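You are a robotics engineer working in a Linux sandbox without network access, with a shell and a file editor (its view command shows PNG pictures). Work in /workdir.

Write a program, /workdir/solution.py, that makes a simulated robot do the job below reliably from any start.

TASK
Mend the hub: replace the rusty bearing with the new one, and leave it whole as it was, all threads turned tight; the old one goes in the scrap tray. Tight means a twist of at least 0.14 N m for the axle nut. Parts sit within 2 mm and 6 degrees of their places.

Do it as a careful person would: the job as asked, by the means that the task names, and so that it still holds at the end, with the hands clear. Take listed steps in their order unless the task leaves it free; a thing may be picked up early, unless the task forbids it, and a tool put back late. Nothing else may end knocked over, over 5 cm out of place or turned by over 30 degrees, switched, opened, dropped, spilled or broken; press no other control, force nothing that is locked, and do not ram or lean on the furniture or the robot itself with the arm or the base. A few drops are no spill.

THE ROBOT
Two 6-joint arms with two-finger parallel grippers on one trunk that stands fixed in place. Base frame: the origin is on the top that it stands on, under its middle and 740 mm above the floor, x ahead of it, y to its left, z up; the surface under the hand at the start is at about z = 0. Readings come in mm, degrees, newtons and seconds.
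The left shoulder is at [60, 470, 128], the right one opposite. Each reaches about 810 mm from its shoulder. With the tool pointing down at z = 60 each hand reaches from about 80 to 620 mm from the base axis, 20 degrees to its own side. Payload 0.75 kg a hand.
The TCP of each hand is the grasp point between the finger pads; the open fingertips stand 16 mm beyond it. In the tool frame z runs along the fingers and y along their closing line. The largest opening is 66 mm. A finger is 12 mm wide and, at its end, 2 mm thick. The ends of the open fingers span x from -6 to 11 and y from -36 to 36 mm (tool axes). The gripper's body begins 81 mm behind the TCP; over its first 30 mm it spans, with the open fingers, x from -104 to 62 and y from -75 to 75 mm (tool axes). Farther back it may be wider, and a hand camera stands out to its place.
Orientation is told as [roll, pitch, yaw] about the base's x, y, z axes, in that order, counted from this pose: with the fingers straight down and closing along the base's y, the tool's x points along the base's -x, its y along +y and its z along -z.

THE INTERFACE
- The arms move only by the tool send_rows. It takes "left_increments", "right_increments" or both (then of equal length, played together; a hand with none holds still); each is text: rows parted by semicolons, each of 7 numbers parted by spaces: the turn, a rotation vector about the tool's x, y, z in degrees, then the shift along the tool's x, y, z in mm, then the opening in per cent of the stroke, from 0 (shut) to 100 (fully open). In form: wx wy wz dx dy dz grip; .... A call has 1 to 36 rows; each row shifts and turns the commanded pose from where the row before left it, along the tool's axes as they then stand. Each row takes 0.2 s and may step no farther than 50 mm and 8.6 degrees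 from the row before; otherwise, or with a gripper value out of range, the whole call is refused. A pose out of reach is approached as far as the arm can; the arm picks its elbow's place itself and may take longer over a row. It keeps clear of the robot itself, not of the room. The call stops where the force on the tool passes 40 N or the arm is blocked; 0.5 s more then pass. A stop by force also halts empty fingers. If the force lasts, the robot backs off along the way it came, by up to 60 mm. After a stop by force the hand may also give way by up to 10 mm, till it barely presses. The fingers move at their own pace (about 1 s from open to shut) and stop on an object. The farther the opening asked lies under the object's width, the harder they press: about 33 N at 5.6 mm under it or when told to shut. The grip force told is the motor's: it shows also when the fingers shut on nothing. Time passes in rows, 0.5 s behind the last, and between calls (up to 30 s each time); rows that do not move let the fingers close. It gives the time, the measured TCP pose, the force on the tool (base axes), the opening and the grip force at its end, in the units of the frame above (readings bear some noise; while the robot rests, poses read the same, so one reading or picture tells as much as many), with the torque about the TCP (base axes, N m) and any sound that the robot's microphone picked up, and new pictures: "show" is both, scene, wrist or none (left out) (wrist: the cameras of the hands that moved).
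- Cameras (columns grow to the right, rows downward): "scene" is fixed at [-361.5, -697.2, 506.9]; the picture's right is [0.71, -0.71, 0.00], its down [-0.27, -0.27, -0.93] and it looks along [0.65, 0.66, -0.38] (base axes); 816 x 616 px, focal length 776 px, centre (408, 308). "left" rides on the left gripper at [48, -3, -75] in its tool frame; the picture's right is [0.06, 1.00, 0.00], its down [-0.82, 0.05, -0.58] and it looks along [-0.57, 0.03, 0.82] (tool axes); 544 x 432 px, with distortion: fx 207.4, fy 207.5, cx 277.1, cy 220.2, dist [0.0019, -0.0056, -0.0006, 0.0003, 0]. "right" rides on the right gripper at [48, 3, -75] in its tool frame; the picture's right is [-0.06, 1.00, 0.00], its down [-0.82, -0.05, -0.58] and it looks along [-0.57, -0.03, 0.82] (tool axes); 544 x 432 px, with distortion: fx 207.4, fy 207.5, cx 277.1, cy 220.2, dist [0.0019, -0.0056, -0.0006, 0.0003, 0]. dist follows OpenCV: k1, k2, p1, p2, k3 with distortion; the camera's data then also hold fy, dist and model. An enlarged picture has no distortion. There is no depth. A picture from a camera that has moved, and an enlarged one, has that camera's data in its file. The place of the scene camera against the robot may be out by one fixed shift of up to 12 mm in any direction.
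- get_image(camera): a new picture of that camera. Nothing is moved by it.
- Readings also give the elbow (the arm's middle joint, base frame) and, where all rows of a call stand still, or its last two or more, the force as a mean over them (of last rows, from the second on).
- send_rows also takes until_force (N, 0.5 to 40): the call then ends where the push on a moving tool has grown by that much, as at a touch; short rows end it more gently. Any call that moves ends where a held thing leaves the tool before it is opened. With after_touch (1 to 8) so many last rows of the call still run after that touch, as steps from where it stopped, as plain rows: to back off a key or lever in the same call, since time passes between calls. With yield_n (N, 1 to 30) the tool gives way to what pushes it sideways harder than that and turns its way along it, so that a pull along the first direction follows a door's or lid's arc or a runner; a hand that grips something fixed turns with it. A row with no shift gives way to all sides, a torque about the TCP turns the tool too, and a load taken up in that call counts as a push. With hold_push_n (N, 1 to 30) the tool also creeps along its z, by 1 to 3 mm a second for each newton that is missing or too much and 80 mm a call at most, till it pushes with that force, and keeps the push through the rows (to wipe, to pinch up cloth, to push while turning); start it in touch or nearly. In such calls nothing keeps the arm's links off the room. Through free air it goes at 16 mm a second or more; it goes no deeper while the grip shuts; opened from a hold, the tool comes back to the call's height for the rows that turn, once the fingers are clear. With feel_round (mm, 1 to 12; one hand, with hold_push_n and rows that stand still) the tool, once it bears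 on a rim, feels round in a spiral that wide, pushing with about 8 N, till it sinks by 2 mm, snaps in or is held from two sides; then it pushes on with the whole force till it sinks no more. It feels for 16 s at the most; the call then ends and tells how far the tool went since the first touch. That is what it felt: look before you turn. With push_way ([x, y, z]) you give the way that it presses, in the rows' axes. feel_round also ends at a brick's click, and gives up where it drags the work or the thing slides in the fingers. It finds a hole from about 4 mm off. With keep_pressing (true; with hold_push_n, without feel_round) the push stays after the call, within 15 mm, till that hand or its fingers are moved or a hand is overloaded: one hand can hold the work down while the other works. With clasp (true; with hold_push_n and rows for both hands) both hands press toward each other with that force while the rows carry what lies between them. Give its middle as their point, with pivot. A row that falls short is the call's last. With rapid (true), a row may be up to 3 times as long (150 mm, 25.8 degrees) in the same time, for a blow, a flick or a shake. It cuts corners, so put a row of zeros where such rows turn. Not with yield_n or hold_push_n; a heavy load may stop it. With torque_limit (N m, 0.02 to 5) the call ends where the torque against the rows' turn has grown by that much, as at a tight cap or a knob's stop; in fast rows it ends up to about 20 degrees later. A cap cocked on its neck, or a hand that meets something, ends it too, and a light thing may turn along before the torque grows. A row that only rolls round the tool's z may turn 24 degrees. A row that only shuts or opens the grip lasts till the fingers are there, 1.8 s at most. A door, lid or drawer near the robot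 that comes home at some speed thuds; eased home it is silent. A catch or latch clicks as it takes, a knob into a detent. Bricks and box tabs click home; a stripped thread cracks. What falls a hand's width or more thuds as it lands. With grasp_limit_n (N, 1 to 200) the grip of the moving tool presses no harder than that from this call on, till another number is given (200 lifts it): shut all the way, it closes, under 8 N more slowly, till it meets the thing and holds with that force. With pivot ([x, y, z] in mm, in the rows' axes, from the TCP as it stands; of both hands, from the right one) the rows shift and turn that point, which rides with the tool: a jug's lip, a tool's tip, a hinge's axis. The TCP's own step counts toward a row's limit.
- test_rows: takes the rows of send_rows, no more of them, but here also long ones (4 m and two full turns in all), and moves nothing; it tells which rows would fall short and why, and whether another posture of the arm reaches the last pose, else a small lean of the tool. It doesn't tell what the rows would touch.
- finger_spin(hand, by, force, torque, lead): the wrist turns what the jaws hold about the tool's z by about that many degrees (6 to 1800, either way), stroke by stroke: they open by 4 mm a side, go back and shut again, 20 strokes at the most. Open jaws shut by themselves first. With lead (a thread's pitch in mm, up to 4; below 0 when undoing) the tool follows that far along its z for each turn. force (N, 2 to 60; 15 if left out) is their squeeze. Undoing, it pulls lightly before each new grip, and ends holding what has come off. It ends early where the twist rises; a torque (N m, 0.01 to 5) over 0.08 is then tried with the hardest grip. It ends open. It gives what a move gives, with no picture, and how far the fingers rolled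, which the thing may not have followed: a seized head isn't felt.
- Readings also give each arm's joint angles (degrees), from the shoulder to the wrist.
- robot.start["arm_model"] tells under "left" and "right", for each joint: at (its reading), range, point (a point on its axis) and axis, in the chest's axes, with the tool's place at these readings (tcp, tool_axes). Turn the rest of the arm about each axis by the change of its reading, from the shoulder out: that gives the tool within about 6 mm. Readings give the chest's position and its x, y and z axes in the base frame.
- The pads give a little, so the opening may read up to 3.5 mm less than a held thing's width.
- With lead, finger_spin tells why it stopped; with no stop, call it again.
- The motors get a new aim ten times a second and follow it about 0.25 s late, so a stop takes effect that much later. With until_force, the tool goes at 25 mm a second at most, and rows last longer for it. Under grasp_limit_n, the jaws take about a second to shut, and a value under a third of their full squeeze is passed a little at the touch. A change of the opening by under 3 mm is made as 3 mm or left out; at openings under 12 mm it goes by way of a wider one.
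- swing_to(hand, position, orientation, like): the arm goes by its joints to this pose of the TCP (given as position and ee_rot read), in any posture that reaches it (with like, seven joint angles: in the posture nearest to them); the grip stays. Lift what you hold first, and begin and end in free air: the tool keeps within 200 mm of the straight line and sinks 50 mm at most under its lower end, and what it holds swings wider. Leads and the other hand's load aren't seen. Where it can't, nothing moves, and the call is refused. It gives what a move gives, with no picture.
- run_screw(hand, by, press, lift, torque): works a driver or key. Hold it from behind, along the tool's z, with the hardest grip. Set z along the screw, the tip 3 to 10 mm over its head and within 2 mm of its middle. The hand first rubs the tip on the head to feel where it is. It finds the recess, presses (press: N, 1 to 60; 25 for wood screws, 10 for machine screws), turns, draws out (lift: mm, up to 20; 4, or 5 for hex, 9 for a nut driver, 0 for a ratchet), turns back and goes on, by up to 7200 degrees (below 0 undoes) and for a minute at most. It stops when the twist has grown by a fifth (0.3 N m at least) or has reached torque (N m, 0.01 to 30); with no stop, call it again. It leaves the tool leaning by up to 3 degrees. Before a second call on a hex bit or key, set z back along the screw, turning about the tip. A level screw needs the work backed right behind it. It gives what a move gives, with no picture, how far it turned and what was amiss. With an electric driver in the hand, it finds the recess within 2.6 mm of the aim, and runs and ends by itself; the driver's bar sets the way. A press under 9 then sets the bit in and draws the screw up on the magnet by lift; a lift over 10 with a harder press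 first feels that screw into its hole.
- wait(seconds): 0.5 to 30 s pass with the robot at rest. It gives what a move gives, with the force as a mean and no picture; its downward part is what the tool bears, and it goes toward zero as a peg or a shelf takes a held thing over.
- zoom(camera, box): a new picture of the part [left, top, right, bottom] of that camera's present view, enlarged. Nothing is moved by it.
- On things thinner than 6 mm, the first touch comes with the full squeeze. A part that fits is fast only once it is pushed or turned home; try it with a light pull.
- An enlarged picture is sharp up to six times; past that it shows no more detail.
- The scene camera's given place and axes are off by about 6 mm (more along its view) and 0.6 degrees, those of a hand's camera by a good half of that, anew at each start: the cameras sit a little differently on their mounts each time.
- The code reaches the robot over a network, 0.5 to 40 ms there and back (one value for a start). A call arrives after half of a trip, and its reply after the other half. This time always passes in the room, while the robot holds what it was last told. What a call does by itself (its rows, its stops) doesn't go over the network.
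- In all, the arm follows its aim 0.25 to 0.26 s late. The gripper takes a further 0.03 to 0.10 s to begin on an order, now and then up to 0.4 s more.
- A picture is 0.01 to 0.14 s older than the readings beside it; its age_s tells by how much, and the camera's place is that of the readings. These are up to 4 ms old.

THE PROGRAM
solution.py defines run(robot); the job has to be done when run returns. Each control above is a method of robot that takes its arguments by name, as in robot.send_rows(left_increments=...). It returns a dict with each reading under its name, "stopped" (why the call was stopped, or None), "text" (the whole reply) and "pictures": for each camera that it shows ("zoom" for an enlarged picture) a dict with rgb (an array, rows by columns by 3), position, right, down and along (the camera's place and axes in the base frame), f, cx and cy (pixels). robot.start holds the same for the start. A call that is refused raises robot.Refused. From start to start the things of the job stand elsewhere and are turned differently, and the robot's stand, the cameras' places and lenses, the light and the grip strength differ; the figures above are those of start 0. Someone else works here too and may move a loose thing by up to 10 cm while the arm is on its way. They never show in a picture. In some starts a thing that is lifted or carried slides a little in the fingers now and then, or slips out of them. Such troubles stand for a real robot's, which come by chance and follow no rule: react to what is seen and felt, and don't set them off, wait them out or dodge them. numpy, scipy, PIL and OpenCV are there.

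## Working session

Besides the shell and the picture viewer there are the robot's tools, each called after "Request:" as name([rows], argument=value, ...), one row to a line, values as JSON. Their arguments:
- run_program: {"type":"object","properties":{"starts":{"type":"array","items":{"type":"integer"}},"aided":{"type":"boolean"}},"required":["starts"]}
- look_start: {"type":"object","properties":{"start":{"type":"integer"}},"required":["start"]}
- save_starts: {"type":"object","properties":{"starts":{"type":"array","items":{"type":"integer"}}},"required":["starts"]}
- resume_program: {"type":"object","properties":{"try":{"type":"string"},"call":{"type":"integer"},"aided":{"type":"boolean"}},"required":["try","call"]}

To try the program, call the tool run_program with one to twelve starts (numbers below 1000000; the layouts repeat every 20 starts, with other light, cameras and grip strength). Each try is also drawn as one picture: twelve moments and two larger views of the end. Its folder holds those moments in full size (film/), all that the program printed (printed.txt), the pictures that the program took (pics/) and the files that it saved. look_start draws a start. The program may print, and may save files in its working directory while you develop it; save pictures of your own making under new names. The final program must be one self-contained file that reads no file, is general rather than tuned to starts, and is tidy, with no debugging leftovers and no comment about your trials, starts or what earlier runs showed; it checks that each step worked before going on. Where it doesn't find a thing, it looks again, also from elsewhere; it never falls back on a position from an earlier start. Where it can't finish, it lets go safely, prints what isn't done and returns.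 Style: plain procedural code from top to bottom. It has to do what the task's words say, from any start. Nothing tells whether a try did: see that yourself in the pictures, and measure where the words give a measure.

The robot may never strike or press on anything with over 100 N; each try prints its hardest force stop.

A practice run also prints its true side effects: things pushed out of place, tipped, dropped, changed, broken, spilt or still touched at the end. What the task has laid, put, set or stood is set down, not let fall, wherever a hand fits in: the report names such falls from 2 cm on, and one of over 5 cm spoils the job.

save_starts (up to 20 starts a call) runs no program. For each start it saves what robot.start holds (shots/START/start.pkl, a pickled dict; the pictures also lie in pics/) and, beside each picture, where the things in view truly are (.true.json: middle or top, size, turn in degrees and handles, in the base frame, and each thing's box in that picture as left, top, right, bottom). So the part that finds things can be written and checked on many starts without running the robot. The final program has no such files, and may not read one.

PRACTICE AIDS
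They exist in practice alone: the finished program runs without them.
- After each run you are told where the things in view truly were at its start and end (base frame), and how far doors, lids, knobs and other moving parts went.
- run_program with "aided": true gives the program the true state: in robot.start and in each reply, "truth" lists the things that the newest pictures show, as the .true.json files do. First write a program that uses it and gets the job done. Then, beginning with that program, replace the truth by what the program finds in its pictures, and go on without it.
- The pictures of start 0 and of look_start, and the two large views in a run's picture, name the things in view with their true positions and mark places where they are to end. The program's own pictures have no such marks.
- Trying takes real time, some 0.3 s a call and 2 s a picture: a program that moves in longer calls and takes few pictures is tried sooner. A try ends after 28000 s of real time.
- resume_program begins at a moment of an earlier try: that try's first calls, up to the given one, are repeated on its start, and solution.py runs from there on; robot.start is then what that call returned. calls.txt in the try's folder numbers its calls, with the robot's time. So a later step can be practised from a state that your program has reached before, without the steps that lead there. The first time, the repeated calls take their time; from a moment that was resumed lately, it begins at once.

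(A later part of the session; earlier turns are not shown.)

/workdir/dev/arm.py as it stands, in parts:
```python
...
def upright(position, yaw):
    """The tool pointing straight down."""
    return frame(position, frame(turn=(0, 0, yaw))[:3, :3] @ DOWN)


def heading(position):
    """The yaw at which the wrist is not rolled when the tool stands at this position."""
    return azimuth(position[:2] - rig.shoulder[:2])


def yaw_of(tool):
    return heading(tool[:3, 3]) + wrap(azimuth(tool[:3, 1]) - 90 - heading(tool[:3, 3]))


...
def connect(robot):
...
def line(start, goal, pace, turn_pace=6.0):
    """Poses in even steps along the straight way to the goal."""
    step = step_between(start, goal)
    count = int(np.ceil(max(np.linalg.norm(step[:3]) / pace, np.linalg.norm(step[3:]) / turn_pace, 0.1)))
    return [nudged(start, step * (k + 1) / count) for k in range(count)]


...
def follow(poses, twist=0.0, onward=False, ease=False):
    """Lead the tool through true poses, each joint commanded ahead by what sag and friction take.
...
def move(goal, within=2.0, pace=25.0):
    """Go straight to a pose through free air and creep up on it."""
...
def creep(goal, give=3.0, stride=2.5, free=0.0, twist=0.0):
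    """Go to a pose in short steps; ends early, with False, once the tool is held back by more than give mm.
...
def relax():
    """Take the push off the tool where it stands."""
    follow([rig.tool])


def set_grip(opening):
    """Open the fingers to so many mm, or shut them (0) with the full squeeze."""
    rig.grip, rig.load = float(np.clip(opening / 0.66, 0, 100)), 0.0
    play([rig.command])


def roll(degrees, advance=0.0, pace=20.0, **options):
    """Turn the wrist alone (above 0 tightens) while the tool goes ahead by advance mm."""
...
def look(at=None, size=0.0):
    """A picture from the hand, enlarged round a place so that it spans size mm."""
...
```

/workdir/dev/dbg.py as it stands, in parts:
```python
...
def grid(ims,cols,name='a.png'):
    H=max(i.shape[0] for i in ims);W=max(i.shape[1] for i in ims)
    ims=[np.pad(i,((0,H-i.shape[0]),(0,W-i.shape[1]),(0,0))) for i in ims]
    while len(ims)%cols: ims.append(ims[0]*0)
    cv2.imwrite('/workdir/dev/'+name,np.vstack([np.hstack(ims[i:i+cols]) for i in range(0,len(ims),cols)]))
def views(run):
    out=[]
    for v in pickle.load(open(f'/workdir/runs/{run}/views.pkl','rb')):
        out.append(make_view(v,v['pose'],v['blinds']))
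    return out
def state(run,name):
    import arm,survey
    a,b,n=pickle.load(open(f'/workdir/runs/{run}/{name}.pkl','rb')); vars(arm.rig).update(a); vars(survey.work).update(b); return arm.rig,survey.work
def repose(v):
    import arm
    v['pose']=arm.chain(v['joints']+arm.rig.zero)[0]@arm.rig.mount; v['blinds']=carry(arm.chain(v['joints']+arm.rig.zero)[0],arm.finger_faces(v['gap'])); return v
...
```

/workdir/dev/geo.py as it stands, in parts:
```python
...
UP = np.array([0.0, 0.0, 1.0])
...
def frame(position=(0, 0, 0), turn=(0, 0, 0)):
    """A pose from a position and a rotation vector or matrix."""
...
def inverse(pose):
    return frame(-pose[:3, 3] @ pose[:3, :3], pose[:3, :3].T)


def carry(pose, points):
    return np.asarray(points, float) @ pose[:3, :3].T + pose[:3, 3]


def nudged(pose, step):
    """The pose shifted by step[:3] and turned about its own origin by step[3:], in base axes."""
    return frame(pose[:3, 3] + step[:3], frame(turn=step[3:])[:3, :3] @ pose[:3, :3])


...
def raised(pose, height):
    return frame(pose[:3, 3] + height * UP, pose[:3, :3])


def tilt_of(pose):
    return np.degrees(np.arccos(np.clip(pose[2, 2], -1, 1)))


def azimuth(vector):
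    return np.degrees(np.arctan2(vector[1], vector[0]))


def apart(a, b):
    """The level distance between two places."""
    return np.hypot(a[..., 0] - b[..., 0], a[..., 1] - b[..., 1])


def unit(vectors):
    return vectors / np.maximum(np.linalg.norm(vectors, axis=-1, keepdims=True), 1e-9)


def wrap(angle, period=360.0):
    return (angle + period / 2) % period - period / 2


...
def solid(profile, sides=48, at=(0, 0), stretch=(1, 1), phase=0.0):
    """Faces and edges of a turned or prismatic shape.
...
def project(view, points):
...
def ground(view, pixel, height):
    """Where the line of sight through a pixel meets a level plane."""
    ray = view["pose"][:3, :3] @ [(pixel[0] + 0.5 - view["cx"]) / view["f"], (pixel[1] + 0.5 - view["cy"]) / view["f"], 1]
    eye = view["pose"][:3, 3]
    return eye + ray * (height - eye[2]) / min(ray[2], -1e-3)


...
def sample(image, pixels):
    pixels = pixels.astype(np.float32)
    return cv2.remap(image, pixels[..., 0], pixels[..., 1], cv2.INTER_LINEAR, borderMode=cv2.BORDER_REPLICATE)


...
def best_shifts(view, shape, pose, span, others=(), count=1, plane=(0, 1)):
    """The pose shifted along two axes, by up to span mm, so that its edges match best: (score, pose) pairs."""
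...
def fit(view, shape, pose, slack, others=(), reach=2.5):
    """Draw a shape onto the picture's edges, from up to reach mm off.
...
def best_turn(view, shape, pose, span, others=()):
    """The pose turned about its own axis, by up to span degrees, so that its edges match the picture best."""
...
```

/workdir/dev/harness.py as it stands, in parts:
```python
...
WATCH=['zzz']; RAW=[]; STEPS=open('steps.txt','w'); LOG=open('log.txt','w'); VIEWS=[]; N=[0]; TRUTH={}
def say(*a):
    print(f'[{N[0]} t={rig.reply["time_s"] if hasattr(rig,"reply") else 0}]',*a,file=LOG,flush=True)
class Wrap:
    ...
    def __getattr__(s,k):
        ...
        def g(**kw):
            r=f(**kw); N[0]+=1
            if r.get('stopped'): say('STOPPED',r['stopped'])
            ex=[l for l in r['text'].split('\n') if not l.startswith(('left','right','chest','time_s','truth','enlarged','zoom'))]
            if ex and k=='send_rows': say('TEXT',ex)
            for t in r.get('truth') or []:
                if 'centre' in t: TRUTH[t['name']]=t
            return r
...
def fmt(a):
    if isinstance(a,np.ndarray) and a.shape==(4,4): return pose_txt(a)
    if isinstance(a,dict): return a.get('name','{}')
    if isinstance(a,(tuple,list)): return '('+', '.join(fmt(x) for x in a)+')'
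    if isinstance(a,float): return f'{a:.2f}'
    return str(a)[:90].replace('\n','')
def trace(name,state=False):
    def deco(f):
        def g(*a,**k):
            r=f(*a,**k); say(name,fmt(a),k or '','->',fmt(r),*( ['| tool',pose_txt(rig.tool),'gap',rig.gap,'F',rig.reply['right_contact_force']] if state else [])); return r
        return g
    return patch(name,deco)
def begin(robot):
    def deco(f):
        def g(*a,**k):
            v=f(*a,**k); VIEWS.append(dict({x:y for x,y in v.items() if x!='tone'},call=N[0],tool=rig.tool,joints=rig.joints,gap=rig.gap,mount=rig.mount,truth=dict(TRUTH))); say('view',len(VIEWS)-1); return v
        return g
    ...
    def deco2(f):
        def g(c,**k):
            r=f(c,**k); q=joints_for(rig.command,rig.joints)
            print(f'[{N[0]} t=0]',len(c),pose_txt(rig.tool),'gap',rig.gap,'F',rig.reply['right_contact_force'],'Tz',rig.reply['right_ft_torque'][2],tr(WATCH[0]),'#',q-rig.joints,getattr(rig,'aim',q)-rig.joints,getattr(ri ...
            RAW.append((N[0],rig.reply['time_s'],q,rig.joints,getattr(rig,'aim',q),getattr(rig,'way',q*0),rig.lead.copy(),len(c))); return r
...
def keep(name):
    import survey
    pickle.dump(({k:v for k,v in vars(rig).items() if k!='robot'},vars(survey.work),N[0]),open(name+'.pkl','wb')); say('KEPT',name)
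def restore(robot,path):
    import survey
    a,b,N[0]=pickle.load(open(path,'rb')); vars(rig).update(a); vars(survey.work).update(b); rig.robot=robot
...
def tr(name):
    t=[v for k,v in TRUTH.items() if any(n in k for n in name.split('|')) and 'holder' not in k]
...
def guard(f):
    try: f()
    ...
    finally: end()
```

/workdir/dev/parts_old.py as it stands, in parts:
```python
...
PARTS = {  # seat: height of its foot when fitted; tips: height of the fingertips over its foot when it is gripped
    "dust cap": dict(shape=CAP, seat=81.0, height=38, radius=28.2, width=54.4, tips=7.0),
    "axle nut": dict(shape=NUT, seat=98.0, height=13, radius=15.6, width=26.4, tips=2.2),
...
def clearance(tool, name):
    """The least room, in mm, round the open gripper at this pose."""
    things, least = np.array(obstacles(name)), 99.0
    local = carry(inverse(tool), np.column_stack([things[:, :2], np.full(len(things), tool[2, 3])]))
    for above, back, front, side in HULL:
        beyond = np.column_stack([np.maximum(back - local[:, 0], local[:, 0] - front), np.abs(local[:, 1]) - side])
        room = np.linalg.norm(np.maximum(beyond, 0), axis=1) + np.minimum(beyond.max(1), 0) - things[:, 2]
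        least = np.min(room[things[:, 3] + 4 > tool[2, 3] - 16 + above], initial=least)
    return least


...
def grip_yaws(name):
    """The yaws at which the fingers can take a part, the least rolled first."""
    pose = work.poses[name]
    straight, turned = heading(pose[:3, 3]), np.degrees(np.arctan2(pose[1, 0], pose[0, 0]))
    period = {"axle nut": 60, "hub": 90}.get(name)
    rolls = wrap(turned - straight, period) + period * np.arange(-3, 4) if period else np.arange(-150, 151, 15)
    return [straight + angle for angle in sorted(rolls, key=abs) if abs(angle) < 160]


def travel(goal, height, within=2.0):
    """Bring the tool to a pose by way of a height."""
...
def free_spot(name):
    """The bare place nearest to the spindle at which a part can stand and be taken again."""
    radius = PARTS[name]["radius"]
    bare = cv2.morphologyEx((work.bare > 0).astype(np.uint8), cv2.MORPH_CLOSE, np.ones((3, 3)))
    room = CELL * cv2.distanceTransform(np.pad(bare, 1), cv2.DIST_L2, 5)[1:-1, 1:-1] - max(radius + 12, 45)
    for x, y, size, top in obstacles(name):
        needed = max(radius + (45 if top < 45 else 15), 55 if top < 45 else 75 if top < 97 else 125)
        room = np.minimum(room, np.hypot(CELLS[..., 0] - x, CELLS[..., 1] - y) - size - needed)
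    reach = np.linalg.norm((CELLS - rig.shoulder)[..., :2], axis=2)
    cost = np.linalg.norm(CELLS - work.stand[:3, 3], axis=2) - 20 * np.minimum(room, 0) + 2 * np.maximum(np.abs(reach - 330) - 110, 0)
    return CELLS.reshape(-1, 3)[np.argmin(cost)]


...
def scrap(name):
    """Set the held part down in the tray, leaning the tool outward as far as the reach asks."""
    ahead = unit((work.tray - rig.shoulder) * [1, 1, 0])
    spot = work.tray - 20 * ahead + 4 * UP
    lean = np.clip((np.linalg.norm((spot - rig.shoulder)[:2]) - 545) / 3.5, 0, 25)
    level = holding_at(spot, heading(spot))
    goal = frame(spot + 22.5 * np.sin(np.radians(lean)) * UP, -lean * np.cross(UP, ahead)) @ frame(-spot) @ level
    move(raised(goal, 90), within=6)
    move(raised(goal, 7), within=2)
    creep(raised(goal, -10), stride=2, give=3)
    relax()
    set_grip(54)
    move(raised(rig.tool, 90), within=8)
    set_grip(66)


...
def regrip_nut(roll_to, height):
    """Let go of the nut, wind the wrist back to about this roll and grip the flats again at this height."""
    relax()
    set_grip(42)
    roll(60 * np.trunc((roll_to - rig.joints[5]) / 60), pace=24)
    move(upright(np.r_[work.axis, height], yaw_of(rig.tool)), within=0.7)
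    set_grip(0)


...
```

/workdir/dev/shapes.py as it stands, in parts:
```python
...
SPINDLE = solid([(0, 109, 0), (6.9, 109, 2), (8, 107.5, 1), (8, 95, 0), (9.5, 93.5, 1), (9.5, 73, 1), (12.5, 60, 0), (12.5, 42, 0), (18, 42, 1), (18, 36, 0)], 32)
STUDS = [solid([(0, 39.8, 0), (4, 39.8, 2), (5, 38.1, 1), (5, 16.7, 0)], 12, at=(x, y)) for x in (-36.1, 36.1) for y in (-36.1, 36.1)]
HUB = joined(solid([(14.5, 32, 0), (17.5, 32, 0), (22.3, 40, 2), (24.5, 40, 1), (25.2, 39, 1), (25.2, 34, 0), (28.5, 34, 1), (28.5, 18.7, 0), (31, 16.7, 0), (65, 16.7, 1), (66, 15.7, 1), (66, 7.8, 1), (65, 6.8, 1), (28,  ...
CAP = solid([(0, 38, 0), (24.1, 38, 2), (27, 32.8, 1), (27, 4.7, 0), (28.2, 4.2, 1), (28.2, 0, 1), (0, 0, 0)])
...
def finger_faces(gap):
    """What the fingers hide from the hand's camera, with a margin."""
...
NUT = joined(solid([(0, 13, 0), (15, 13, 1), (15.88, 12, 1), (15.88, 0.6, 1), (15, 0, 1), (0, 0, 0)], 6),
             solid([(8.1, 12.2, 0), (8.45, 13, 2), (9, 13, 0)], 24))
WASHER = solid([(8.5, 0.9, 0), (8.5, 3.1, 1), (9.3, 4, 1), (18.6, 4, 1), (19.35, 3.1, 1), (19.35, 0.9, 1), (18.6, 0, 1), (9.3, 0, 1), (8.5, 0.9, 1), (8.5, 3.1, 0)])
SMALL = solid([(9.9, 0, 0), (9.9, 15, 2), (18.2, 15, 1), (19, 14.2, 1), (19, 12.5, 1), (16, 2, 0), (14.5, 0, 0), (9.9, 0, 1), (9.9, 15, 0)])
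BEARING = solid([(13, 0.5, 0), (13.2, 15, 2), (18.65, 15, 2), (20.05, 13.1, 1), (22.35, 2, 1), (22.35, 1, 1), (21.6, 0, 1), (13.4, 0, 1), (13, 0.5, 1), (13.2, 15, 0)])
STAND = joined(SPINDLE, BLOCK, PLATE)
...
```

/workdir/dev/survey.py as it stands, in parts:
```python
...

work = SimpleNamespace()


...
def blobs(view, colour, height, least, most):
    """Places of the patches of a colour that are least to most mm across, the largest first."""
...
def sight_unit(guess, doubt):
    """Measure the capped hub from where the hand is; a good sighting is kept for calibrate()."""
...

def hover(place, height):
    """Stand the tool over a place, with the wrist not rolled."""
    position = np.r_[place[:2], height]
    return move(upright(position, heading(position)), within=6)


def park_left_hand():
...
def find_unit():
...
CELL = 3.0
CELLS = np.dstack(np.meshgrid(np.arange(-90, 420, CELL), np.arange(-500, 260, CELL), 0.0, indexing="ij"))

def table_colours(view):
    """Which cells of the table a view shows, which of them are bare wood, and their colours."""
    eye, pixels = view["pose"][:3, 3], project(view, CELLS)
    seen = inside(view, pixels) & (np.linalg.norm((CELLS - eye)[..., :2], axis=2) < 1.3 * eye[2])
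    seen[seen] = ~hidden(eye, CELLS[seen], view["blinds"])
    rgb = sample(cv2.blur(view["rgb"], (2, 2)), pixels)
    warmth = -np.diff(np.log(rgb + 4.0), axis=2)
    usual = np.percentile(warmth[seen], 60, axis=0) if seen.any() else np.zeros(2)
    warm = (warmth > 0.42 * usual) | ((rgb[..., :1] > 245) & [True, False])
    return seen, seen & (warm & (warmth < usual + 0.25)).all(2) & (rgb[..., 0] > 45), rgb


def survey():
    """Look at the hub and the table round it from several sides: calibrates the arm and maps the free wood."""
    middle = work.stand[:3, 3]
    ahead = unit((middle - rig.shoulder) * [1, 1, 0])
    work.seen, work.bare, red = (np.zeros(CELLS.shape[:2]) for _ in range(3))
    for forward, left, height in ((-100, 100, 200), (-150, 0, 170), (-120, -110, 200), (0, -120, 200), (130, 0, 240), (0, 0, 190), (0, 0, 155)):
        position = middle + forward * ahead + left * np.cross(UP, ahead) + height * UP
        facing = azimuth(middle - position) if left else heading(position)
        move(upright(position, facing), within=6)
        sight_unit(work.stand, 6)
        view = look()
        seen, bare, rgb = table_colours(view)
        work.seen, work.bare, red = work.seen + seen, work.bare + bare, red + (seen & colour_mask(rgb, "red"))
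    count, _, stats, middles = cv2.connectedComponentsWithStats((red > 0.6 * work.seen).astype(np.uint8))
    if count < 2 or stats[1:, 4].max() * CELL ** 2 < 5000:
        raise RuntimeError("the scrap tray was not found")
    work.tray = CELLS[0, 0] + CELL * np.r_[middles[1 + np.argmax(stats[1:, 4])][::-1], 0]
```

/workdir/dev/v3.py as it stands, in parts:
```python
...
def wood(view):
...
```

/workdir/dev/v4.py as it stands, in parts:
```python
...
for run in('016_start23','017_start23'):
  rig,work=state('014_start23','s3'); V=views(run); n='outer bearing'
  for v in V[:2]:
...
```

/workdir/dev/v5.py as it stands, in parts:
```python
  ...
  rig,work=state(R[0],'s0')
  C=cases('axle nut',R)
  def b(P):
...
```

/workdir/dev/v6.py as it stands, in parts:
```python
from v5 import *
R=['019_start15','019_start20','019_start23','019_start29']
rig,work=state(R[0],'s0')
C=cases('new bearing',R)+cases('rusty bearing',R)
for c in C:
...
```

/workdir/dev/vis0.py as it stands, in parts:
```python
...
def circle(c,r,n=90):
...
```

```bash
cd /workdir/dev; python - <<'EOF'
s=open('survey.py').read()
s=s[:s.index('def survey()')]+'''def survey():
    """Look at the hub and the table round it from several sides: calibrates the arm and maps the free wood."""
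    middle = work.stand[:3, 3]
    ahead = unit((middle - rig.shoulder) * [1, 1, 0])
    work.bare, trays = np.zeros(CELLS.shape[:2], bool), []
    for forward, left, height in ((-100, 100, 200), (-150, 0, 170), (-120, -110, 200), (0, -120, 200),
                                  (130, 0, 240), (0, 0, 190), (0, 0, 155)):
        position = middle + forward * ahead + left * np.cross(UP, ahead) + height * UP
        move(upright(position, azimuth(middle - position) if left else heading(position)), within=6)
        sight_unit(work.stand, 6)
        view = look()
        work.bare |= table_cells(view)[1]
        trays += blobs(view, "red", 14, 60, 170)[:1]
    if len(work.sightings) < 4 or not trays:
        raise RuntimeError("the hub or the scrap tray was not seen well enough")
    work.tray, work.axis = np.median(trays, axis=0), work.stand[:2, 3]
'''
s=s.replace('def table_colours(view):\n    """Which cells of the table a view shows, which of them are bare wood, and their colours."""','def table_cells(view):\n    """Which cells of the table a view shows, and which of them are bare wood."""').replace("& (rgb[..., 0] > 45), rgb","& (rgb[..., 0] > 45)")
s=s.replace('''    """Stand the tool over a place, with the wrist not rolled."""
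    position = np.r_[place[:2], height]
    return move(upright(position, heading(position)), within=6)''','''    """Stand the tool over a place, or as near as is easy to reach, with the wrist not rolled."""
    outward = place[:2] - rig.shoulder[:2]
    position = np.r_[rig.shoulder[:2] + unit(outward) * np.clip(np.linalg.norm(outward), 170, 520), height]
    travel(upright(position, heading(position)), within=6)''')
s=s.replace('''def hover(''','''def travel(goal, within=2.0):
    """Bring the empty hand to a pose, passing above all the work."""
    if apart(rig.tool[:3, 3], goal[:3, 3]) > 12:
        for pose in (rig.tool, goal):
            if pose[2, 3] < CLEAR - 5:
                move(raised(pose, CLEAR - pose[2, 3]), within=6)
    move(goal, within)


def hover(''').replace("work = SimpleNamespace()\n","CLEAR = 155.0  # height of the TCP at which the empty hand passes over everything\nwork = SimpleNamespace()\n")
open('survey.py','w').write(s)
EOF
cat > parts.py <<'EOF'
from survey import *

# ---------------------------------------------------------------- where the parts are

PARTS = {  # seat: height of its foot when fitted; width: as the fingers read it; tips: height of the fingertips over its foot
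    "dust cap": dict(shape=CAP, seat=81.0, height=38, radius=28.2, width=54.4, tips=7.0),
    "axle nut": dict(shape=NUT, seat=98.0, height=13, radius=15.6, width=26.4, tips=2.2),
    "washer": dict(shape=WASHER, seat=94.0, height=4, radius=19.0, width=36.8, tips=1.2),
    "outer bearing": dict(shape=SMALL, seat=79.0, height=15, radius=19.0, width=36.8, tips=10.0),
    "hub": dict(shape=HUB, seat=47.0, height=40, radius=66.0, width=56.6, tips=21.0),
    "rusty bearing": dict(shape=BEARING, seat=42.0, height=15, radius=22.5, width=43.8, tips=-2.0),
    "new bearing": dict(shape=BEARING, seat=42.0, height=15, radius=22.5, width=43.8, tips=-2.0),
}
SPINDLE_TOP = 109.0


def centre(name, pose):
    return carry(pose, (0, 0, PARTS[name]["height"] / 2))


def lowest(name, pose):
    return carry(pose, PARTS[name]["shape"]["faces"])[..., 2].min()


def on_spindle(name):
    return name in work.poses and apart(work.poses[name][:3, 3], work.axis) < 9


def in_tray(place):
    return apart(place, work.tray) < 60


def obstacles(name):
    """Everything known but this part, as upright cylinders (x, y, radius, top)."""
    found = [(0, 0, 50, 80), (0, 0, 30, 400), (*rig.shoulder[:2], 105, 20), (*rig.shoulder[:2], 70, 250)]
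    found += [(work.tray[0], work.tray[1] + y, 58, 28) for y in (-25, 25)]
    things = [(work.stand, [(0, 0, 12, 109), (0, 0, 27, 42), (0, -20, 51, 10), (0, 20, 51, 10)]
               + [(x, y, 16, 16) for x in (-37, 37) for y in (-57, 57)])]
    for other, pose in work.poses.items():
        if other == "hub" != name:
            things.append((pose, [(0, 0, 66, 16.7), (0, 0, 28.5, 40)] + [(x, y, 5, 40) for x, y in STUD_PLACES]))
        elif other != name:
            things.append((pose, [(0, 0, PARTS[other]["radius"], PARTS[other]["height"])]))
    for pose, cylinders in things:
        found += [(*carry(pose, (x, y, 0))[:2], radius, pose[2, 3] + top) for x, y, radius, top in cylinders]
    return np.array(found)


def covers(name, place):
    """The things near a place that may hide a part, as (shape, pose) pairs."""
    things = [(PARTS[other]["shape"], pose) for other, pose in work.poses.items() if other != name]
    return [(shape, pose) for shape, pose in things + [(STAND, work.stand)] if apart(pose[:3, 3], place) < 130]


def rusty(view, pose):
    rgb = sample(view["rgb"], project(view, carry(pose, BEARING["faces"].mean(1)))[None])[0] + 4.0
    return np.percentile(rgb[:, 0] / rgb[:, 1], 60) > 1.4


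def locate(name, view, guesses, doubt, slack, others, plane=(0, 1)):
    """The pose of a part in a view, sought within doubt mm of the guesses, and the share of its edges confirmed."""
    shape, found = PARTS[name]["shape"], []
    shifted = [entry for guess in guesses for entry in best_shifts(view, shape, guess, doubt, others, 2, plane)]
    for _, pose in sorted(shifted, key=lambda entry: -entry[0])[:2 + len(guesses) // 2]:
        if name == "hub":
            pose = best_turn(view, shape, fit(view, shape, pose, np.r_[slack[:5], 0.1], others)[0], 45, others)
        if name == "axle nut":
            pose = best_turn(view, shape, pose, 30, others)
        found.append(fit(view, shape, pose, slack, others, reach=1.5 + doubt / 20)[:2])
    pose, share = max(found, key=lambda entry: entry[1])
    return pose, share * (shape is not BEARING or rusty(view, pose) == (name == "rusty bearing"))


def measure(name, doubt=6.0, rise=0.4):
    """Look at a resting part from where the hand is and note its pose; tells whether it was there."""
    guess = work.poses[name]
    view = look(centre(name, guess), 2 * (PARTS[name]["radius"] + doubt) + 20)
    pose, share = locate(name, view, [guess], doubt, [3, 3, rise, 2 * rise, 2 * rise, 3], covers(name, guess[:3, 3]))
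    if share > 0.5:
        work.poses[name] = pose
    if share > 0.7 and on_spindle(name) and name in ("axle nut", "washer", "outer bearing"):
        work.axis = (work.axis + pose[:2, 3]) / 2
    return share > 0.5


def measure_held(name):
    """Look at how the part lies in the fingers, where it can slide along the pads and swing between them."""
    view = look(centre(name, rig.tool @ work.held), 2 * PARTS[name]["radius"] + 40)
    view = dict(view, pose=rig.mount, blinds=finger_faces(rig.gap))
    pose, share = locate(name, view, [work.held], 3, [2, 1, 1.5, 2, 3, 3], (), (0, 2))
    if share < 0.7:
        guesses = [nudged(work.held, np.array([0, 0, 0, 0, swing, 0])) for swing in (0, -10, 10, -20, 20)]
        slid, more = locate(name, view, guesses, 12, [3, 1, 3, 2, 6, 3], (), (0, 2))
        pose, share = (slid, more) if more > share + 0.05 else (pose, share)
    if share < 0.4:
        raise RuntimeError("it is not seen in the fingers")
    work.held = pose


def patches(mask):
    count, labels = cv2.connectedComponents(mask.astype(np.uint8))
    return [labels == label for label in range(1, count) if (labels == label).sum() * CELL ** 2 > 120]


def strange_cells(view, name):
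    """The cells that a view shows past all known things, and those of them that are not bare wood."""
    seen, bare = table_cells(view)
    eye = view["pose"][:3, 3]
    toward = (eye - CELLS)[..., :2] / eye[2]
    for x, y, radius, top in obstacles(name):
        offset = [x, y] - CELLS[..., :2]
        height = np.clip((offset * toward).sum(2) / np.maximum((toward ** 2).sum(2), 1e-9), 0, top)
        seen &= np.linalg.norm(offset - height[..., None] * toward, axis=2) > radius + 4
    return seen, seen & ~bare


def strangers(view, name):
    """Places on the table where the view shows something small that is not accounted for."""
    seen, strange = strange_cells(view, name)
    found = []
    for patch in patches(cv2.morphologyEx(strange.astype(np.uint8), cv2.MORPH_CLOSE, np.ones((3, 3)))):
        border = (cv2.dilate(patch.astype(np.uint8), np.ones((7, 7))) > 0) & ~patch
        if patch.sum() * CELL ** 2 < 12 * PARTS[name]["radius"] ** 2 and (seen & ~strange)[border].mean() > 0.35:
            found.append(ground(view, project(view, CELLS[patch].mean(0)), PARTS[name]["height"] / 2) * [1, 1, 0])
    return found


def rests(name, place, lying=True):
    """The poses in which a part can rest on a level place."""
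    turns = [frame(), frame(turn=(180, 0, 0))][:1 if name in ("axle nut", "washer") else 2]
    if lying and name != "hub":
        turns += [frame(turn=(0, 0, yaw)) @ frame(turn=(90, 0, 0)) for yaw in range(0, 180 * len(turns), 30)]
    return [frame(place - np.r_[centre(name, turn)[:2], lowest(name, turn)]) @ turn for turn in turns]


def identify(name, place):
    """Look closely at something on the table and note which loose part it is; True if it is the one sought."""
    hover(place, CLEAR)
    view, found = look(place + 10 * UP, 2 * PARTS[name]["radius"] + 90), []
    for other in [name] + [other for other in work.poses if not on_spindle(other)]:
        guesses = rests(other, place)[:None if other == name else 1]
        found.append((*locate(other, view, guesses, 25, [4, 4, 2, 6, 6, 6], covers(other, place)), other))
    pose, share, other = max(found, key=lambda entry: entry[1])
    if share > 0.55:
        work.poses[other] = pose
    return name in work.poses


def seek_on_stand(name):
    """Look for a part on the spindle, on the hub's flange, on the plate and in the tray."""
    part, foot = PARTS[name], np.r_[work.axis, 0]
    view, others = look(foot + 70 * UP, 220), covers(name, foot)
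    guesses = [frame(foot + height * UP, work.stand[:3, :3]) for height in np.arange(part["seat"], SPINDLE_TOP + 3, 3.2)]
    found = [locate(name, view, guesses, 2, [1, 1, 1.5, 3, 3, 3], others)]
    perches = [carry(work.stand, (x, y, 10)) for x in (-33, 33) for y in (-50, 0, 50)]
    if on_spindle("hub"):
        perches = [carry(work.poses["hub"] @ frame(turn=(0, 0, yaw)), (52, 0, 16.7)) for yaw in range(0, 360, 45)]
    if name != "hub":
        guesses = [pose for place in perches for pose in rests(name, place, lying=False)]
        found.append(locate(name, view, guesses, 25, [4, 4, 2, 6, 6, 6], others))
    pose, share = max(found, key=lambda entry: entry[1])
    if share > 0.6:
        work.poses[name] = pose
    return share > 0.6


def find(name, last):
    """Search for a part, first where it last was and then from all round the stand."""
    work.poses.pop(name, None)
    middle, tried = work.stand[:3, 3], []
    around = [(-20, -170), (120, -110), (-130, -70), (0, 0), (100, 60), (-50, 110), (-130, -230), (130, -250), (0, 200)]
    for place, height in [(last, 190)] + [(middle + (x, y, 0), 230) for x, y in around]:
        hover(place, height)
        if apart(place, middle) < 165 and apart(last, middle) < 130 and seek_on_stand(name):
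            return
        for stranger in sorted(strangers(look(), name), key=lambda stranger: apart(stranger, last))[:3]:
            if all(apart(stranger, other) > 12 for other in tried) and identify(name, stranger):
                return
            tried.append(stranger)
    raise RuntimeError("it cannot be found")
EOF
cat > job.py <<'EOF'
from parts import *

# ---------------------------------------------------------------- handling the parts

HULL = [(0, -6, 13, 9), (15, -16, 17, 20), (40, -40, 30, 42), (97, -104, 62, 42)]  # height over the tips, x from, to, y past the pads
PITCH = 1.5


def tall_things():
    """Cylinders for whatever large thing stands beside the free wood, such as the leaflet."""
    depth = CELL * cv2.distanceTransform((~work.bare).astype(np.uint8), cv2.DIST_L2, 5)
    places = CELLS[np.abs(depth - 40) < CELL / 2][::5]
    known = obstacles(None)
    places = places[(apart(places[:, None], known) > known[:, 2] + 15).all(1)]
    return np.column_stack([places[:, :2], np.zeros(len(places)), np.full(len(places), 400)])


def clearance(tool, opening, things):
    """The least room, in mm, round the open gripper at this pose."""
    local, least = carry(inverse(tool), np.column_stack([things[:, :2], np.full(len(things), tool[2, 3])])), 99.0
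    for above, back, front, side in HULL:
        side += opening / 2 if above < 40 else 33
        beyond = np.column_stack([np.maximum(back - local[:, 0], local[:, 0] - front), np.abs(local[:, 1]) - side])
        room = np.linalg.norm(np.maximum(beyond, 0), axis=1) + np.minimum(beyond.max(1), 0) - things[:, 2]
        least = np.min(room[things[:, 3] > tool[2, 3] - 16 + max(above - 4, 3)], initial=least)
    return least


def grip_pose(name, yaw):
    """Where the tool grips a part: with the middle of the fingertips on it, or for the nut with the wrist's axis."""
    part, pose = PARTS[name], work.poses[name]
    tips = part["tips"] + work.trim if on_spindle(name) else max(part["tips"], 0)
    place = carry(pose, (0, 0, tips + 2))
    if tilt_of(pose) > 45:
        place = centre(name, pose)
        place[2] = max(place[2] - 5, lowest(name, pose) + 2.5)
    tool = upright(place + 14 * UP, yaw)
    return tool if name == "axle nut" else tool @ frame((-1, 0, 0))


def grip_yaws(name):
    """The yaws at which the fingers can take a part, the least rolled first."""
    pose = work.poses[name]
    straight, first, period = heading(pose[:3, 3]), azimuth(pose[:, 0]), {"axle nut": 60, "hub": 90}.get(name, 15)
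    if 10 < tilt_of(pose) < 170 and not on_spindle(name):
        first, period = azimuth(pose[:, 2]), 180
    rolls = wrap(first - straight, period) + period * np.arange(-10, 11)
    return [straight + angle for angle in sorted(rolls, key=abs) if abs(angle) < 150]


def choose_grip(name):
    """A yaw and an opening that leave the gripper room; later attempts take another."""
    things = np.vstack([obstacles(name), work.tall])
    grips = [(yaw, opening) for opening in (66, min(66, PARTS[name]["width"] + 12)) for yaw in grip_yaws(name)]
    if on_spindle(name):
        return grips[0]
    rooms = [min(clearance(grip_pose(name, yaw), opening, things), 8) for yaw, opening in grips]
    good = [grip for grip, room in zip(grips, rooms) if room > max(rooms) - 1]
    return good[4 * (work.attempt // 2) % len(good)]


def nearest_grip(name, yaw):
    return grip_pose(name, min(grip_yaws(name), key=lambda other: abs(other - yaw)))


def grab(name):
    """Bring the fingers round a part, looking at it on the way, and shut them."""
    part, (yaw, opening) = PARTS[name], choose_grip(name)
    top = 2 * centre(name, work.poses[name])[2] - lowest(name, work.poses[name])
    over = max(top, SPINDLE_TOP * on_spindle(name)) + 28 - grip_pose(name, yaw)[2, 3]
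    travel(raised(grip_pose(name, yaw), over + 12))
    if not measure(name, 8):
        raise RuntimeError("it is not where it was")
    move(raised(nearest_grip(name, yaw), over), within=1.5)
    if opening < 66:
        set_grip(opening)
    if not creep(raised(nearest_grip(name, yaw), 4), stride=6, give=5, free=3):
        raise RuntimeError("something is in the way of the fingers")
    measure(name, 3)
    goal = nearest_grip(name, yaw)
    if goal[2, 3] < 18:
        move(raised(goal, 2.5), within=1)
        creep(raised(goal, -5), stride=1.5, give=2)
        relax()
    else:
        move(goal, within=0.5)
    set_grip(0)
    miss = rig.gap - part["width"]
    if abs(miss) > (2.5 if tilt_of(work.poses[name]) < 10 else 6):
        work.trim += 0.7 * np.sign(miss)
        raise RuntimeError("the fingers did not get hold of it")
    work.held, rig.load = inverse(rig.tool) @ work.poses[name], rig.gap


def held_pose():
    return rig.tool @ work.held


def lift(name):
    """Raise the held part off the table, or draw it up the spindle until it is free."""
    if on_spindle(name):
        heavy = name in ("hub", "dust cap")
        for _ in range(3):
            goal = raised(rig.tool, SPINDLE_TOP + 8 - held_pose()[2, 3])
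            if creep(goal, give=12 if heavy else 6, free=12 if name == "hub" else 2.5, twist=20 * ("bearing" in name)):
                break
            relax()
        else:
            raise RuntimeError("it is stuck on the spindle")
    else:
        move(raised(rig.tool, max(25, 75 * (held_pose()[2, 3] > 30))), within=8)
    del work.poses[name]


def holding_at(name, place, yaw, most=20):
    """The tool's pose that has the held part over a place, level as far as a lean of most degrees allows."""
    tool = upright((0, 0, 0), yaw)
    pose = tool @ work.held
    tool = frame(turn=unit(np.cross(pose[:3, 2], UP)) * min(tilt_of(pose), most)) @ tool
    pose = tool @ work.held
    return frame(place - np.r_[centre(name, pose)[:2], lowest(name, pose)]) @ tool


def haul(name, goal):
    """Carry the held part to a pose of the tool, high enough to clear the stand on the way and low elsewhere."""
    under = rig.tool[2, 3] - lowest(name, held_pose())
    way = line(rig.tool, goal, 22)
    room = np.array([apart(pose[:3, 3], work.axis) - PARTS[name]["radius"] - 70 for pose in [rig.tool] + way])
    needed = np.clip(SPINDLE_TOP + 12 - 1.5 * room, 50, SPINDLE_TOP + 12)
    heights = under + np.minimum(np.maximum.accumulate(needed), np.maximum.accumulate(needed[::-1])[::-1])
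    poses = [rig.tool]
    for pose, height in zip([rig.tool] + way, heights):
        poses += line(poses[-1], raised(pose, height - pose[2, 3]), 28)
    if follow(poses[1:]):
        raise RuntimeError("the hand met something on the way")


def free_spot(name):
    """The bare place nearest to the spindle at which a part can stand and be taken again."""
    radius, things = PARTS[name]["radius"], [*obstacles(name), *work.tall]
    if name != "hub" and on_spindle("hub") and not on_spindle("new bearing"):
        things.append((*free_spot("hub")[:2], 66, 40))
    bare = cv2.morphologyEx(work.bare.astype(np.uint8), cv2.MORPH_CLOSE, np.ones((3, 3)))
    room = CELL * cv2.distanceTransform(np.pad(bare, 1), cv2.DIST_L2, 5)[1:-1, 1:-1] - max(radius + 12, 45)
    for thing in things:
        needed = max(radius + (35 if thing[3] < 45 else 20), 55 if thing[3] < 45 else 75 if thing[3] < 97 else 125)
        room = np.minimum(room, apart(CELLS, thing if isinstance(thing, np.ndarray) else np.array(thing)) - thing[2] - needed)
    cost = apart(CELLS, work.axis) - 20 * np.minimum(room, 0) + 2 * np.maximum(np.abs(apart(CELLS, rig.shoulder) - 330) - 110, 0)
    return CELLS.reshape(-1, 3)[np.argmin(cost)]


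def checked_spot(name):
    """A free spot that a fresh look shows to be still bare."""
    for _ in range(4):
        spot = free_spot(name)
        hover(spot, 190)
        strange = strange_cells(look(), None)[1] & (apart(CELLS, spot) < PARTS[name]["radius"] + 35)
        taken = patches(strange & work.bare)
        if not taken:
            break
        work.bare &= ~np.any(taken, axis=0)
    return spot


def lay_down(name, goal, opening):
    """Set the held part down by feel, with the tool at about this pose, let go and rise."""
    move(raised(goal, 9), within=2)
    if creep(raised(goal, -12), stride=2, give=2.5):
        raise RuntimeError("it did not touch down")
    relax()
    work.poses[name] = held_pose()
    set_grip(opening)


def park(name, spot):
    """Stand the held part on the table."""
    haul(name, holding_at(name, spot, heading(spot)))
    measure_held(name)
    goal = holding_at(name, spot, heading(spot))
    lay_down(name, goal, 66)
    pose = work.poses[name]
    work.poses[name] = frame(np.r_[centre(name, pose)[:2], np.clip(lowest(name, pose), -1, 1)], (0, 0, azimuth(pose[:, 0])))
    move(upright(rig.tool[:3, 3] + (PARTS[name]["height"] + 15) * UP, yaw_of(rig.tool)), within=4)
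    if not measure(name, 10):
        raise RuntimeError("it does not stand where it was put")


def scrap(name):
    """Set the held part down in the tray, leaning the tool outward as far as the reach asks."""
    ahead = unit((work.tray - rig.shoulder) * [1, 1, 0])
    spot = (work.tray - 15 * ahead) * [1, 1, 0] + 4 * UP
    lean = np.clip((apart(spot, rig.shoulder) - 545) / 3.5, 0, 25)
    tool = frame(turn=-lean * np.cross(UP, ahead)) @ upright((0, 0, 0), heading(spot))

    def goal():
        return frame(spot - np.r_[centre(name, tool @ work.held)[:2], lowest(name, tool @ work.held)]) @ tool

    haul(name, goal())
    measure_held(name)
    lay_down(name, goal(), 54)
    work.poses[name] = rests(name, np.r_[centre(name, work.poses[name])[:2], 4], lying=False)[int(tilt_of(work.poses[name]) > 90)]
    move(raised(rig.tool, 70), within=8)
    set_grip(66)
    if not (measure(name, 15, rise=1.5) and in_tray(work.poses[name][:3, 3])):
        raise RuntimeError("it is not seen in the tray")


def regrip_nut(roll_to, height):
    """Let go of the nut, wind the wrist back to about this roll and grip the flats again at this height."""
    relax()
    work.poses["axle nut"] = frame(np.r_[work.axis, height - 16 - PARTS["axle nut"]["tips"]], held_pose()[:3, :3])
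    set_grip(42)
    roll(60 * np.trunc((roll_to - rig.joints[5]) / 60), pace=24)
    move(upright(np.r_[work.axis, height], yaw_of(rig.tool)), within=0.7)
    set_grip(0)
    if abs(rig.gap - PARTS["axle nut"]["width"]) > 2.5:
        raise RuntimeError("the fingers did not get hold of its flats")
    work.held, rig.load = inverse(rig.tool) @ frame(work.poses["axle nut"][:3, 3], (0, 0, yaw_of(rig.tool))), rig.gap


def comes_free():
    """Try the held nut with a light pull."""
    free = creep(raised(rig.tool, 6), stride=2, give=3)
    if not free:
        relax()
    return free


def unscrew():
    height = grip_pose("axle nut", 0)[2, 3]
    for _ in range(14):
        if held_pose()[2, 3] > SPINDLE_TOP - 4.5 and comes_free():
            return
        regrip_nut(160, min(height, SPINDLE_TOP + 17))
        angle = -160 - rig.joints[5]
        roll(angle, angle * PITCH / 360)
        height -= angle * PITCH / 360
    raise RuntimeError("it does not come off its thread")


def twist():
    return rig.reply["right_ft_torque"][2]


def screw_down():
    """Run the held nut down its thread, slowly near its seat, and tighten it."""
    foot, seat, drag = min(held_pose()[2, 3], SPINDLE_TOP - 2.5), PARTS["axle nut"]["seat"], [0.15]
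    for _ in range(14):
        regrip_nut(-160, max(foot, seat) + 16 + PARTS["axle nut"]["tips"])
        start = rig.joints[5]
        stopped = roll(155 - start, (155 - start) * PITCH / 360, 12 if foot > seat + 2.2 else 1.5, torque_limit=0.2)
        foot -= (rig.joints[5] - start) * PITCH / 360
        if not stopped:
            drag.append(twist())
            continue
        for _ in range(14):
            roll(0.4)
            if twist() > np.median(drag) + 0.3:
                return
    raise RuntimeError("it does not get tight")


def lower_on(name):
    """Bring the held part over the spindle and lower it until it bears."""
    yaw = heading(work.axis)
    if name == "hub":
        turn = wrap(azimuth(work.stand[:, 0]) - azimuth((upright((0, 0, 0), yaw) @ work.held)[:, 0]))
        yaw += turn if abs(turn) < 140 else wrap(turn, 90)
    haul(name, holding_at(name, np.r_[work.axis, 0], yaw))
    measure_held(name)
    move(holding_at(name, np.r_[work.axis, SPINDLE_TOP + 3], yaw), within=0.5)
    seat = SPINDLE_TOP - 1.5 if name == "axle nut" else PARTS[name]["seat"]
    work.poses[name] = held_pose()
    creep(holding_at(name, np.r_[work.axis, seat - 8], yaw), give=3.5, twist=20 * ("bearing" in name or name == "washer"))
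    work.poses[name] = held_pose()
    return lowest(name, held_pose()) - seat


def press_home():
    """Push the held cap down until it snaps onto the hub."""
    goal, rig.aim = rig.tool, rig.joints
    while "snap" not in rig.heard and rig.reply["right_contact_force"][2] < 36 and rig.tool[2, 3] - goal[2, 3] < 22:
        goal = raised(goal, -1.5)
        if follow([goal], onward=True):
            break
    if "snap" not in rig.heard:
        raise RuntimeError("it did not snap home")


def pick_up(name):
    """Get a part into the air, wherever it is."""
    grab(name)
    if name == "axle nut" and on_spindle(name):
        unscrew()
    lift(name)


def sight_tray():
    hover(work.tray, 200)
    for place in blobs(look(), "red", 14, 85, 170)[:1]:
        work.tray = place


def take_off(name):
    """Take a part off the spindle and stand it on the table; the rusty bearing goes in the tray."""
    if name != "rusty bearing":
        spot = checked_spot(name)
        pick_up(name)
        park(name, spot)
    elif not in_tray(work.poses[name][:3, 3]):
        sight_tray()
        pick_up(name)
        scrap(name)


def put_on(name):
    """Fit a part on the spindle and see that it sits in its place."""
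    if name == "axle nut" and on_spindle(name) and work.poses[name][2, 3] < SPINDLE_TOP - 4 and not work.crossed:
        grab(name)
    else:
        pick_up(name)
        measure_held(name)
        if tilt_of(upright((0, 0, 0), 0) @ work.held) > 6:
            park(name, free_spot(name))
            return put_on(name)
        rig.heard = ""
        if lower_on(name) > 2.5:
            lift(name)
            raise RuntimeError("it does not go down to its seat")
        if name == "axle nut":
            roll(160 - rig.joints[5], (160 - rig.joints[5]) * PITCH / 360, 12, torque_limit=0.25)
            if comes_free():
                lift(name)
                raise RuntimeError("its thread did not catch")
    if name == "axle nut":
        screw_down()
    if name == "dust cap":
        press_home()
    relax()
    work.poses[name] = frame(np.r_[work.axis, PARTS[name]["seat"]], (0, 0, azimuth(held_pose()[:, 0])))
    set_grip(66)
    hover(work.axis, CLEAR + 15 * (name == "dust cap"))
    seen = measure(name, 3, rise=1.5)
    work.crossed = name == "axle nut"
    if not seen or abs(work.poses[name][2, 3] - PARTS[name]["seat"]) > 2 or tilt_of(work.poses[name]) > 5:
        raise RuntimeError("it does not sit in its place")


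def get_clear(name):
    """After a mishap, put down what is still held and raise the open hand; returns where the part last was."""
    last = (held_pose() if name not in work.poses else work.poses[name])[:3, 3]
    if rig.load and name not in work.poses:
        try:
            park(name, free_spot(name))
        except RuntimeError:
            pass
        last = held_pose()[:3, 3]
    rig.load = 0.0
    relax()
    if 3 < rig.gap < 54:
        set_grip(rig.gap + 12)
    elif rig.gap > 3:
        set_grip(66)
    move(raised(rig.tool, max(CLEAR - rig.tool[2, 3], 0)), within=8)
    set_grip(66)
    return last


def see_through(step, name):
    """Carry out a step, finding the part anew and trying again after each mishap."""
    work.trim, work.crossed = 0.0, False
    for work.attempt in range(8):
        try:
            return step(name)
        except RuntimeError as mishap:
            print(f"{name}: {mishap}; looking again")
            find(name, get_clear(name))
    raise RuntimeError("it would not go as it should")


def prepare(robot):
    connect(robot)
    park_left_hand()
    find_unit()
    survey()
    work.poses = {name: raised(work.stand, part["seat"]) for name, part in PARTS.items() if name != "new bearing"}
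    work.tall = tall_things()
    find("new bearing", work.stand[:3, 3] + (-20, -170, 0))


STEPS = ([(take_off, name) for name in ("dust cap", "axle nut", "washer", "outer bearing", "hub", "rusty bearing")]
         + [(put_on, name) for name in ("new bearing", "hub", "outer bearing", "washer", "axle nut", "dust cap")])
EOF
python - <<'EOF'
s=open('/workdir/dev/shapes.py').read()
s=s.replace("STUDS = [solid([(0, 39.8, 0), (4, 39.8, 2), (5, 38.1, 1), (5, 16.7, 0)], 12, at=(x, y)) for x in (-36.1, 36.1) for y in (-36.1, 36.1)]","STUD_PLACES = [(x, y) for x in (-36.1, 36.1) for y in (-36.1, 36.1)]\nSTUDS = [solid([(0, 39.8, 0), (4, 39.8, 2), (5, 38.1, 1), (5, 16.7, 0)], 12, at=place) for place in STUD_PLACES]")
open('/workdir/dev/shapes.py','w').write(s)
s=open('/workdir/dev/harness.py').read()
s=s.replace("if ex and k=='send_rows': say('TEXT',ex)","if ex and k=='send_rows' and not r.get('stopped'): say('TEXT',ex)")
s=s.replace("def trace(name,state=False):\n    def deco(f):\n        def g(*a,**k):\n            r=f(*a,**k); say(","def trace(name,state=False):\n    def deco(f):\n        def g(*a,**k):\n            try: r=f(*a,**k)\n            except RuntimeError as e:\n                say(name,fmt(a),'RAISED',e,tr(WATCH[0])); raise\n            say(")
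s=s.replace("    if isinstance(a,(tuple,list)): return","    if isinstance(a,list) and len(a)>6: return f'[{len(a)}]'\n    if isinstance(a,tuple) and len(a)==2 and isinstance(a[0],dict): return '.'\n    if isinstance(a,(tuple,list)): return")
open('/workdir/dev/harness.py','w').write(s)
EOF
cat > drive.py <<'EOF'
import parts as P, job as J, harness as H
from job import *
W={'dust cap':'cap','axle nut':'nut','washer':'washer','outer bearing':'small','hub':'hub','new bearing':'new','rusty bearing':'rusty'}
def setup(robot):
  robot=H.begin(robot)
  for n in ('sight_unit','measure_mount','locate','checked_spot','lower_on','strangers','identify','seek_on_stand','find','choose_grip','take_off','put_on','get_clear','measure','measure_held','screw_down'): H.trace(n)
  for n in ('move','creep','set_grip','roll','haul'): H.trace(n,True)
  return robot
def steps(first=0,last=12):
    for k in range(first,last):
        step,n=STEPS[k]; H.WATCH[0]=W[n]
        J.see_through(getattr(J,step.__name__),n); H.keep(f's{k+1}')
    print('done')
def whole(robot):
    robot=setup(robot)
    def body():
        H.WATCH[0]='new'; J.prepare(robot); H.keep('s0'); steps()
    H.guard(body)
def resume(robot,path,first,last=12):
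    robot=setup(robot)
    def body():
        H.restore(robot,path); steps(first,last)
    H.guard(body)
EOF
cat > ../solution.py <<'EOF'
import sys
sys.path.insert(0,'/workdir/dev')
import drive
def run(robot):
    drive.whole(robot)
EOF
python -c "import drive"; python - <<'EOF'
import sys; sys.path.insert(0,'/workdir/dev')
from dbg import *
from job import *
import time
for run in ('019_start15','019_start29','019_start20','019_start23'):
    rig,work=state(run,'s0'); work.bare=work.bare>0; work.axis=work.stand[:2,3]; nb=work.poses.pop('new bearing'); work.tall=tall_things()
    print(run,nb[:2,3],len(work.tall))
    for v in [v for v in views(run) if 'dist' in v][2:]:
        t=time.time(); print([p[:2].round().tolist() for p in strangers(repose(v),'new bearing')],end=' ')
    work.poses['new bearing']=nb; print(round(time.time()-t,2))
    for n in list(PARTS)[:5]:
        s=free_spot(n); work.poses[n]=frame(s); print(n,s[:2],end='; ')
    print()
EOF
```

```text
019_start15 [ 230.03 -299.02] 49
[] [[-69.0, -221.0], [14.0, -277.0], [231.0, -299.0]] [[-66.0, -352.0], [18.0, -311.0], [229.0, -299.0]] [[13.0, -240.0], [225.0, -301.0]] [[-63.0, 150.0], [61.0, 13.0], [169.0, 27.0]] [[-64.0, -79.0], [236.0, -282.0]] [] 0.07
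dust cap [ 315. -209.]; axle nut [ 324. -125.]; washer [  90. -260.]; outer bearing [ 309. -293.]; hub [  30. -155.]; 
019_start29 [281.68 -74.72] 36
[[-78.0, -6.0]] [[-74.0, -170.0], [289.0, -69.0]] [[-67.0, -307.0], [14.0, -367.0], [244.0, -88.0], [272.0, -72.0]] [[275.0, -75.0]] [[-75.0, 159.0], [150.0, 81.0], [275.0, -76.0], [403.0, -124.0]] [[-71.0, -71.0], [279.0, -75.0], [391.0, -194.0]] [[285.0, -86.0], [394.0, -172.0]] 0.07
dust cap [ 156. -239.]; axle nut [ 246. -218.]; washer [ 297. -158.]; outer bearing [ 225. -287.]; hub [  15. -155.]; 
019_start20 [ 138.16 -229.04] 32
[[139.0, -229.0]] [[136.0, -228.0]] [[-67.0, -301.0], [140.0, -230.0]] [] [[64.0, 13.0], [175.0, 70.0]] [[-64.0, -67.0], [63.0, 13.0]] [] 0.07
dust cap [  57. -176.]; axle nut [ 246. -236.]; washer [ 192. -287.]; outer bearing [ 318. -248.]; hub [ 336. -128.]; 
019_start23 [  55.12 -307.49] 30
[[-77.0, -87.0], [53.0, -308.0]] [[-76.0, -253.0], [9.0, -369.0], [54.0, -307.0]] [[-72.0, -364.0], [56.0, -326.0], [411.0, -233.0]] [[410.0, -54.0]] [[-71.0, -51.0], [-74.0, 147.0], [151.0, -19.0], [408.0, -167.0], [407.0, 67.0]] [[-75.0, -99.0], [409.0, -253.0]] [[-71.0, -110.0], [407.0, -260.0]] 0.08
dust cap [  24. -203.]; axle nut [252. -80.]; washer [ 243. -317.]; outer bearing [ 318. -320.]; hub [ 321. -197.]; 
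```

```bash
cd /workdir/dev; python - <<'EOF'
from dbg import *
from job import *
ims=[]
for run,idx in (('019_start15',(1,4)),('019_start23',(1,4))):
    rig,work=state(run,'s0'); work.bare=work.bare>0; work.axis=work.stand[:2,3]; nb=work.poses.pop('new bearing')
    W=[v for v in views(run) if 'dist' in v][2:]
    for k in idx:
        v=repose(W[k]); seen,st=strange_cells(v,'new bearing'); im=v['rgb'][:,:,::-1].copy()
        for u,w in project(v,CELLS[st]): cv2.circle(im,(int(u),int(w)),1,(255,0,255),-1)
        ims.append(im)
    b=cv2.resize((work.bare*255).astype(np.uint8),None,fx=2,fy=2,interpolation=cv2.INTER_NEAREST)[::-1,::-1]; ims.append(np.dstack([b]*3))
grid(ims,3)
EOF
```

```text
(no output)
```

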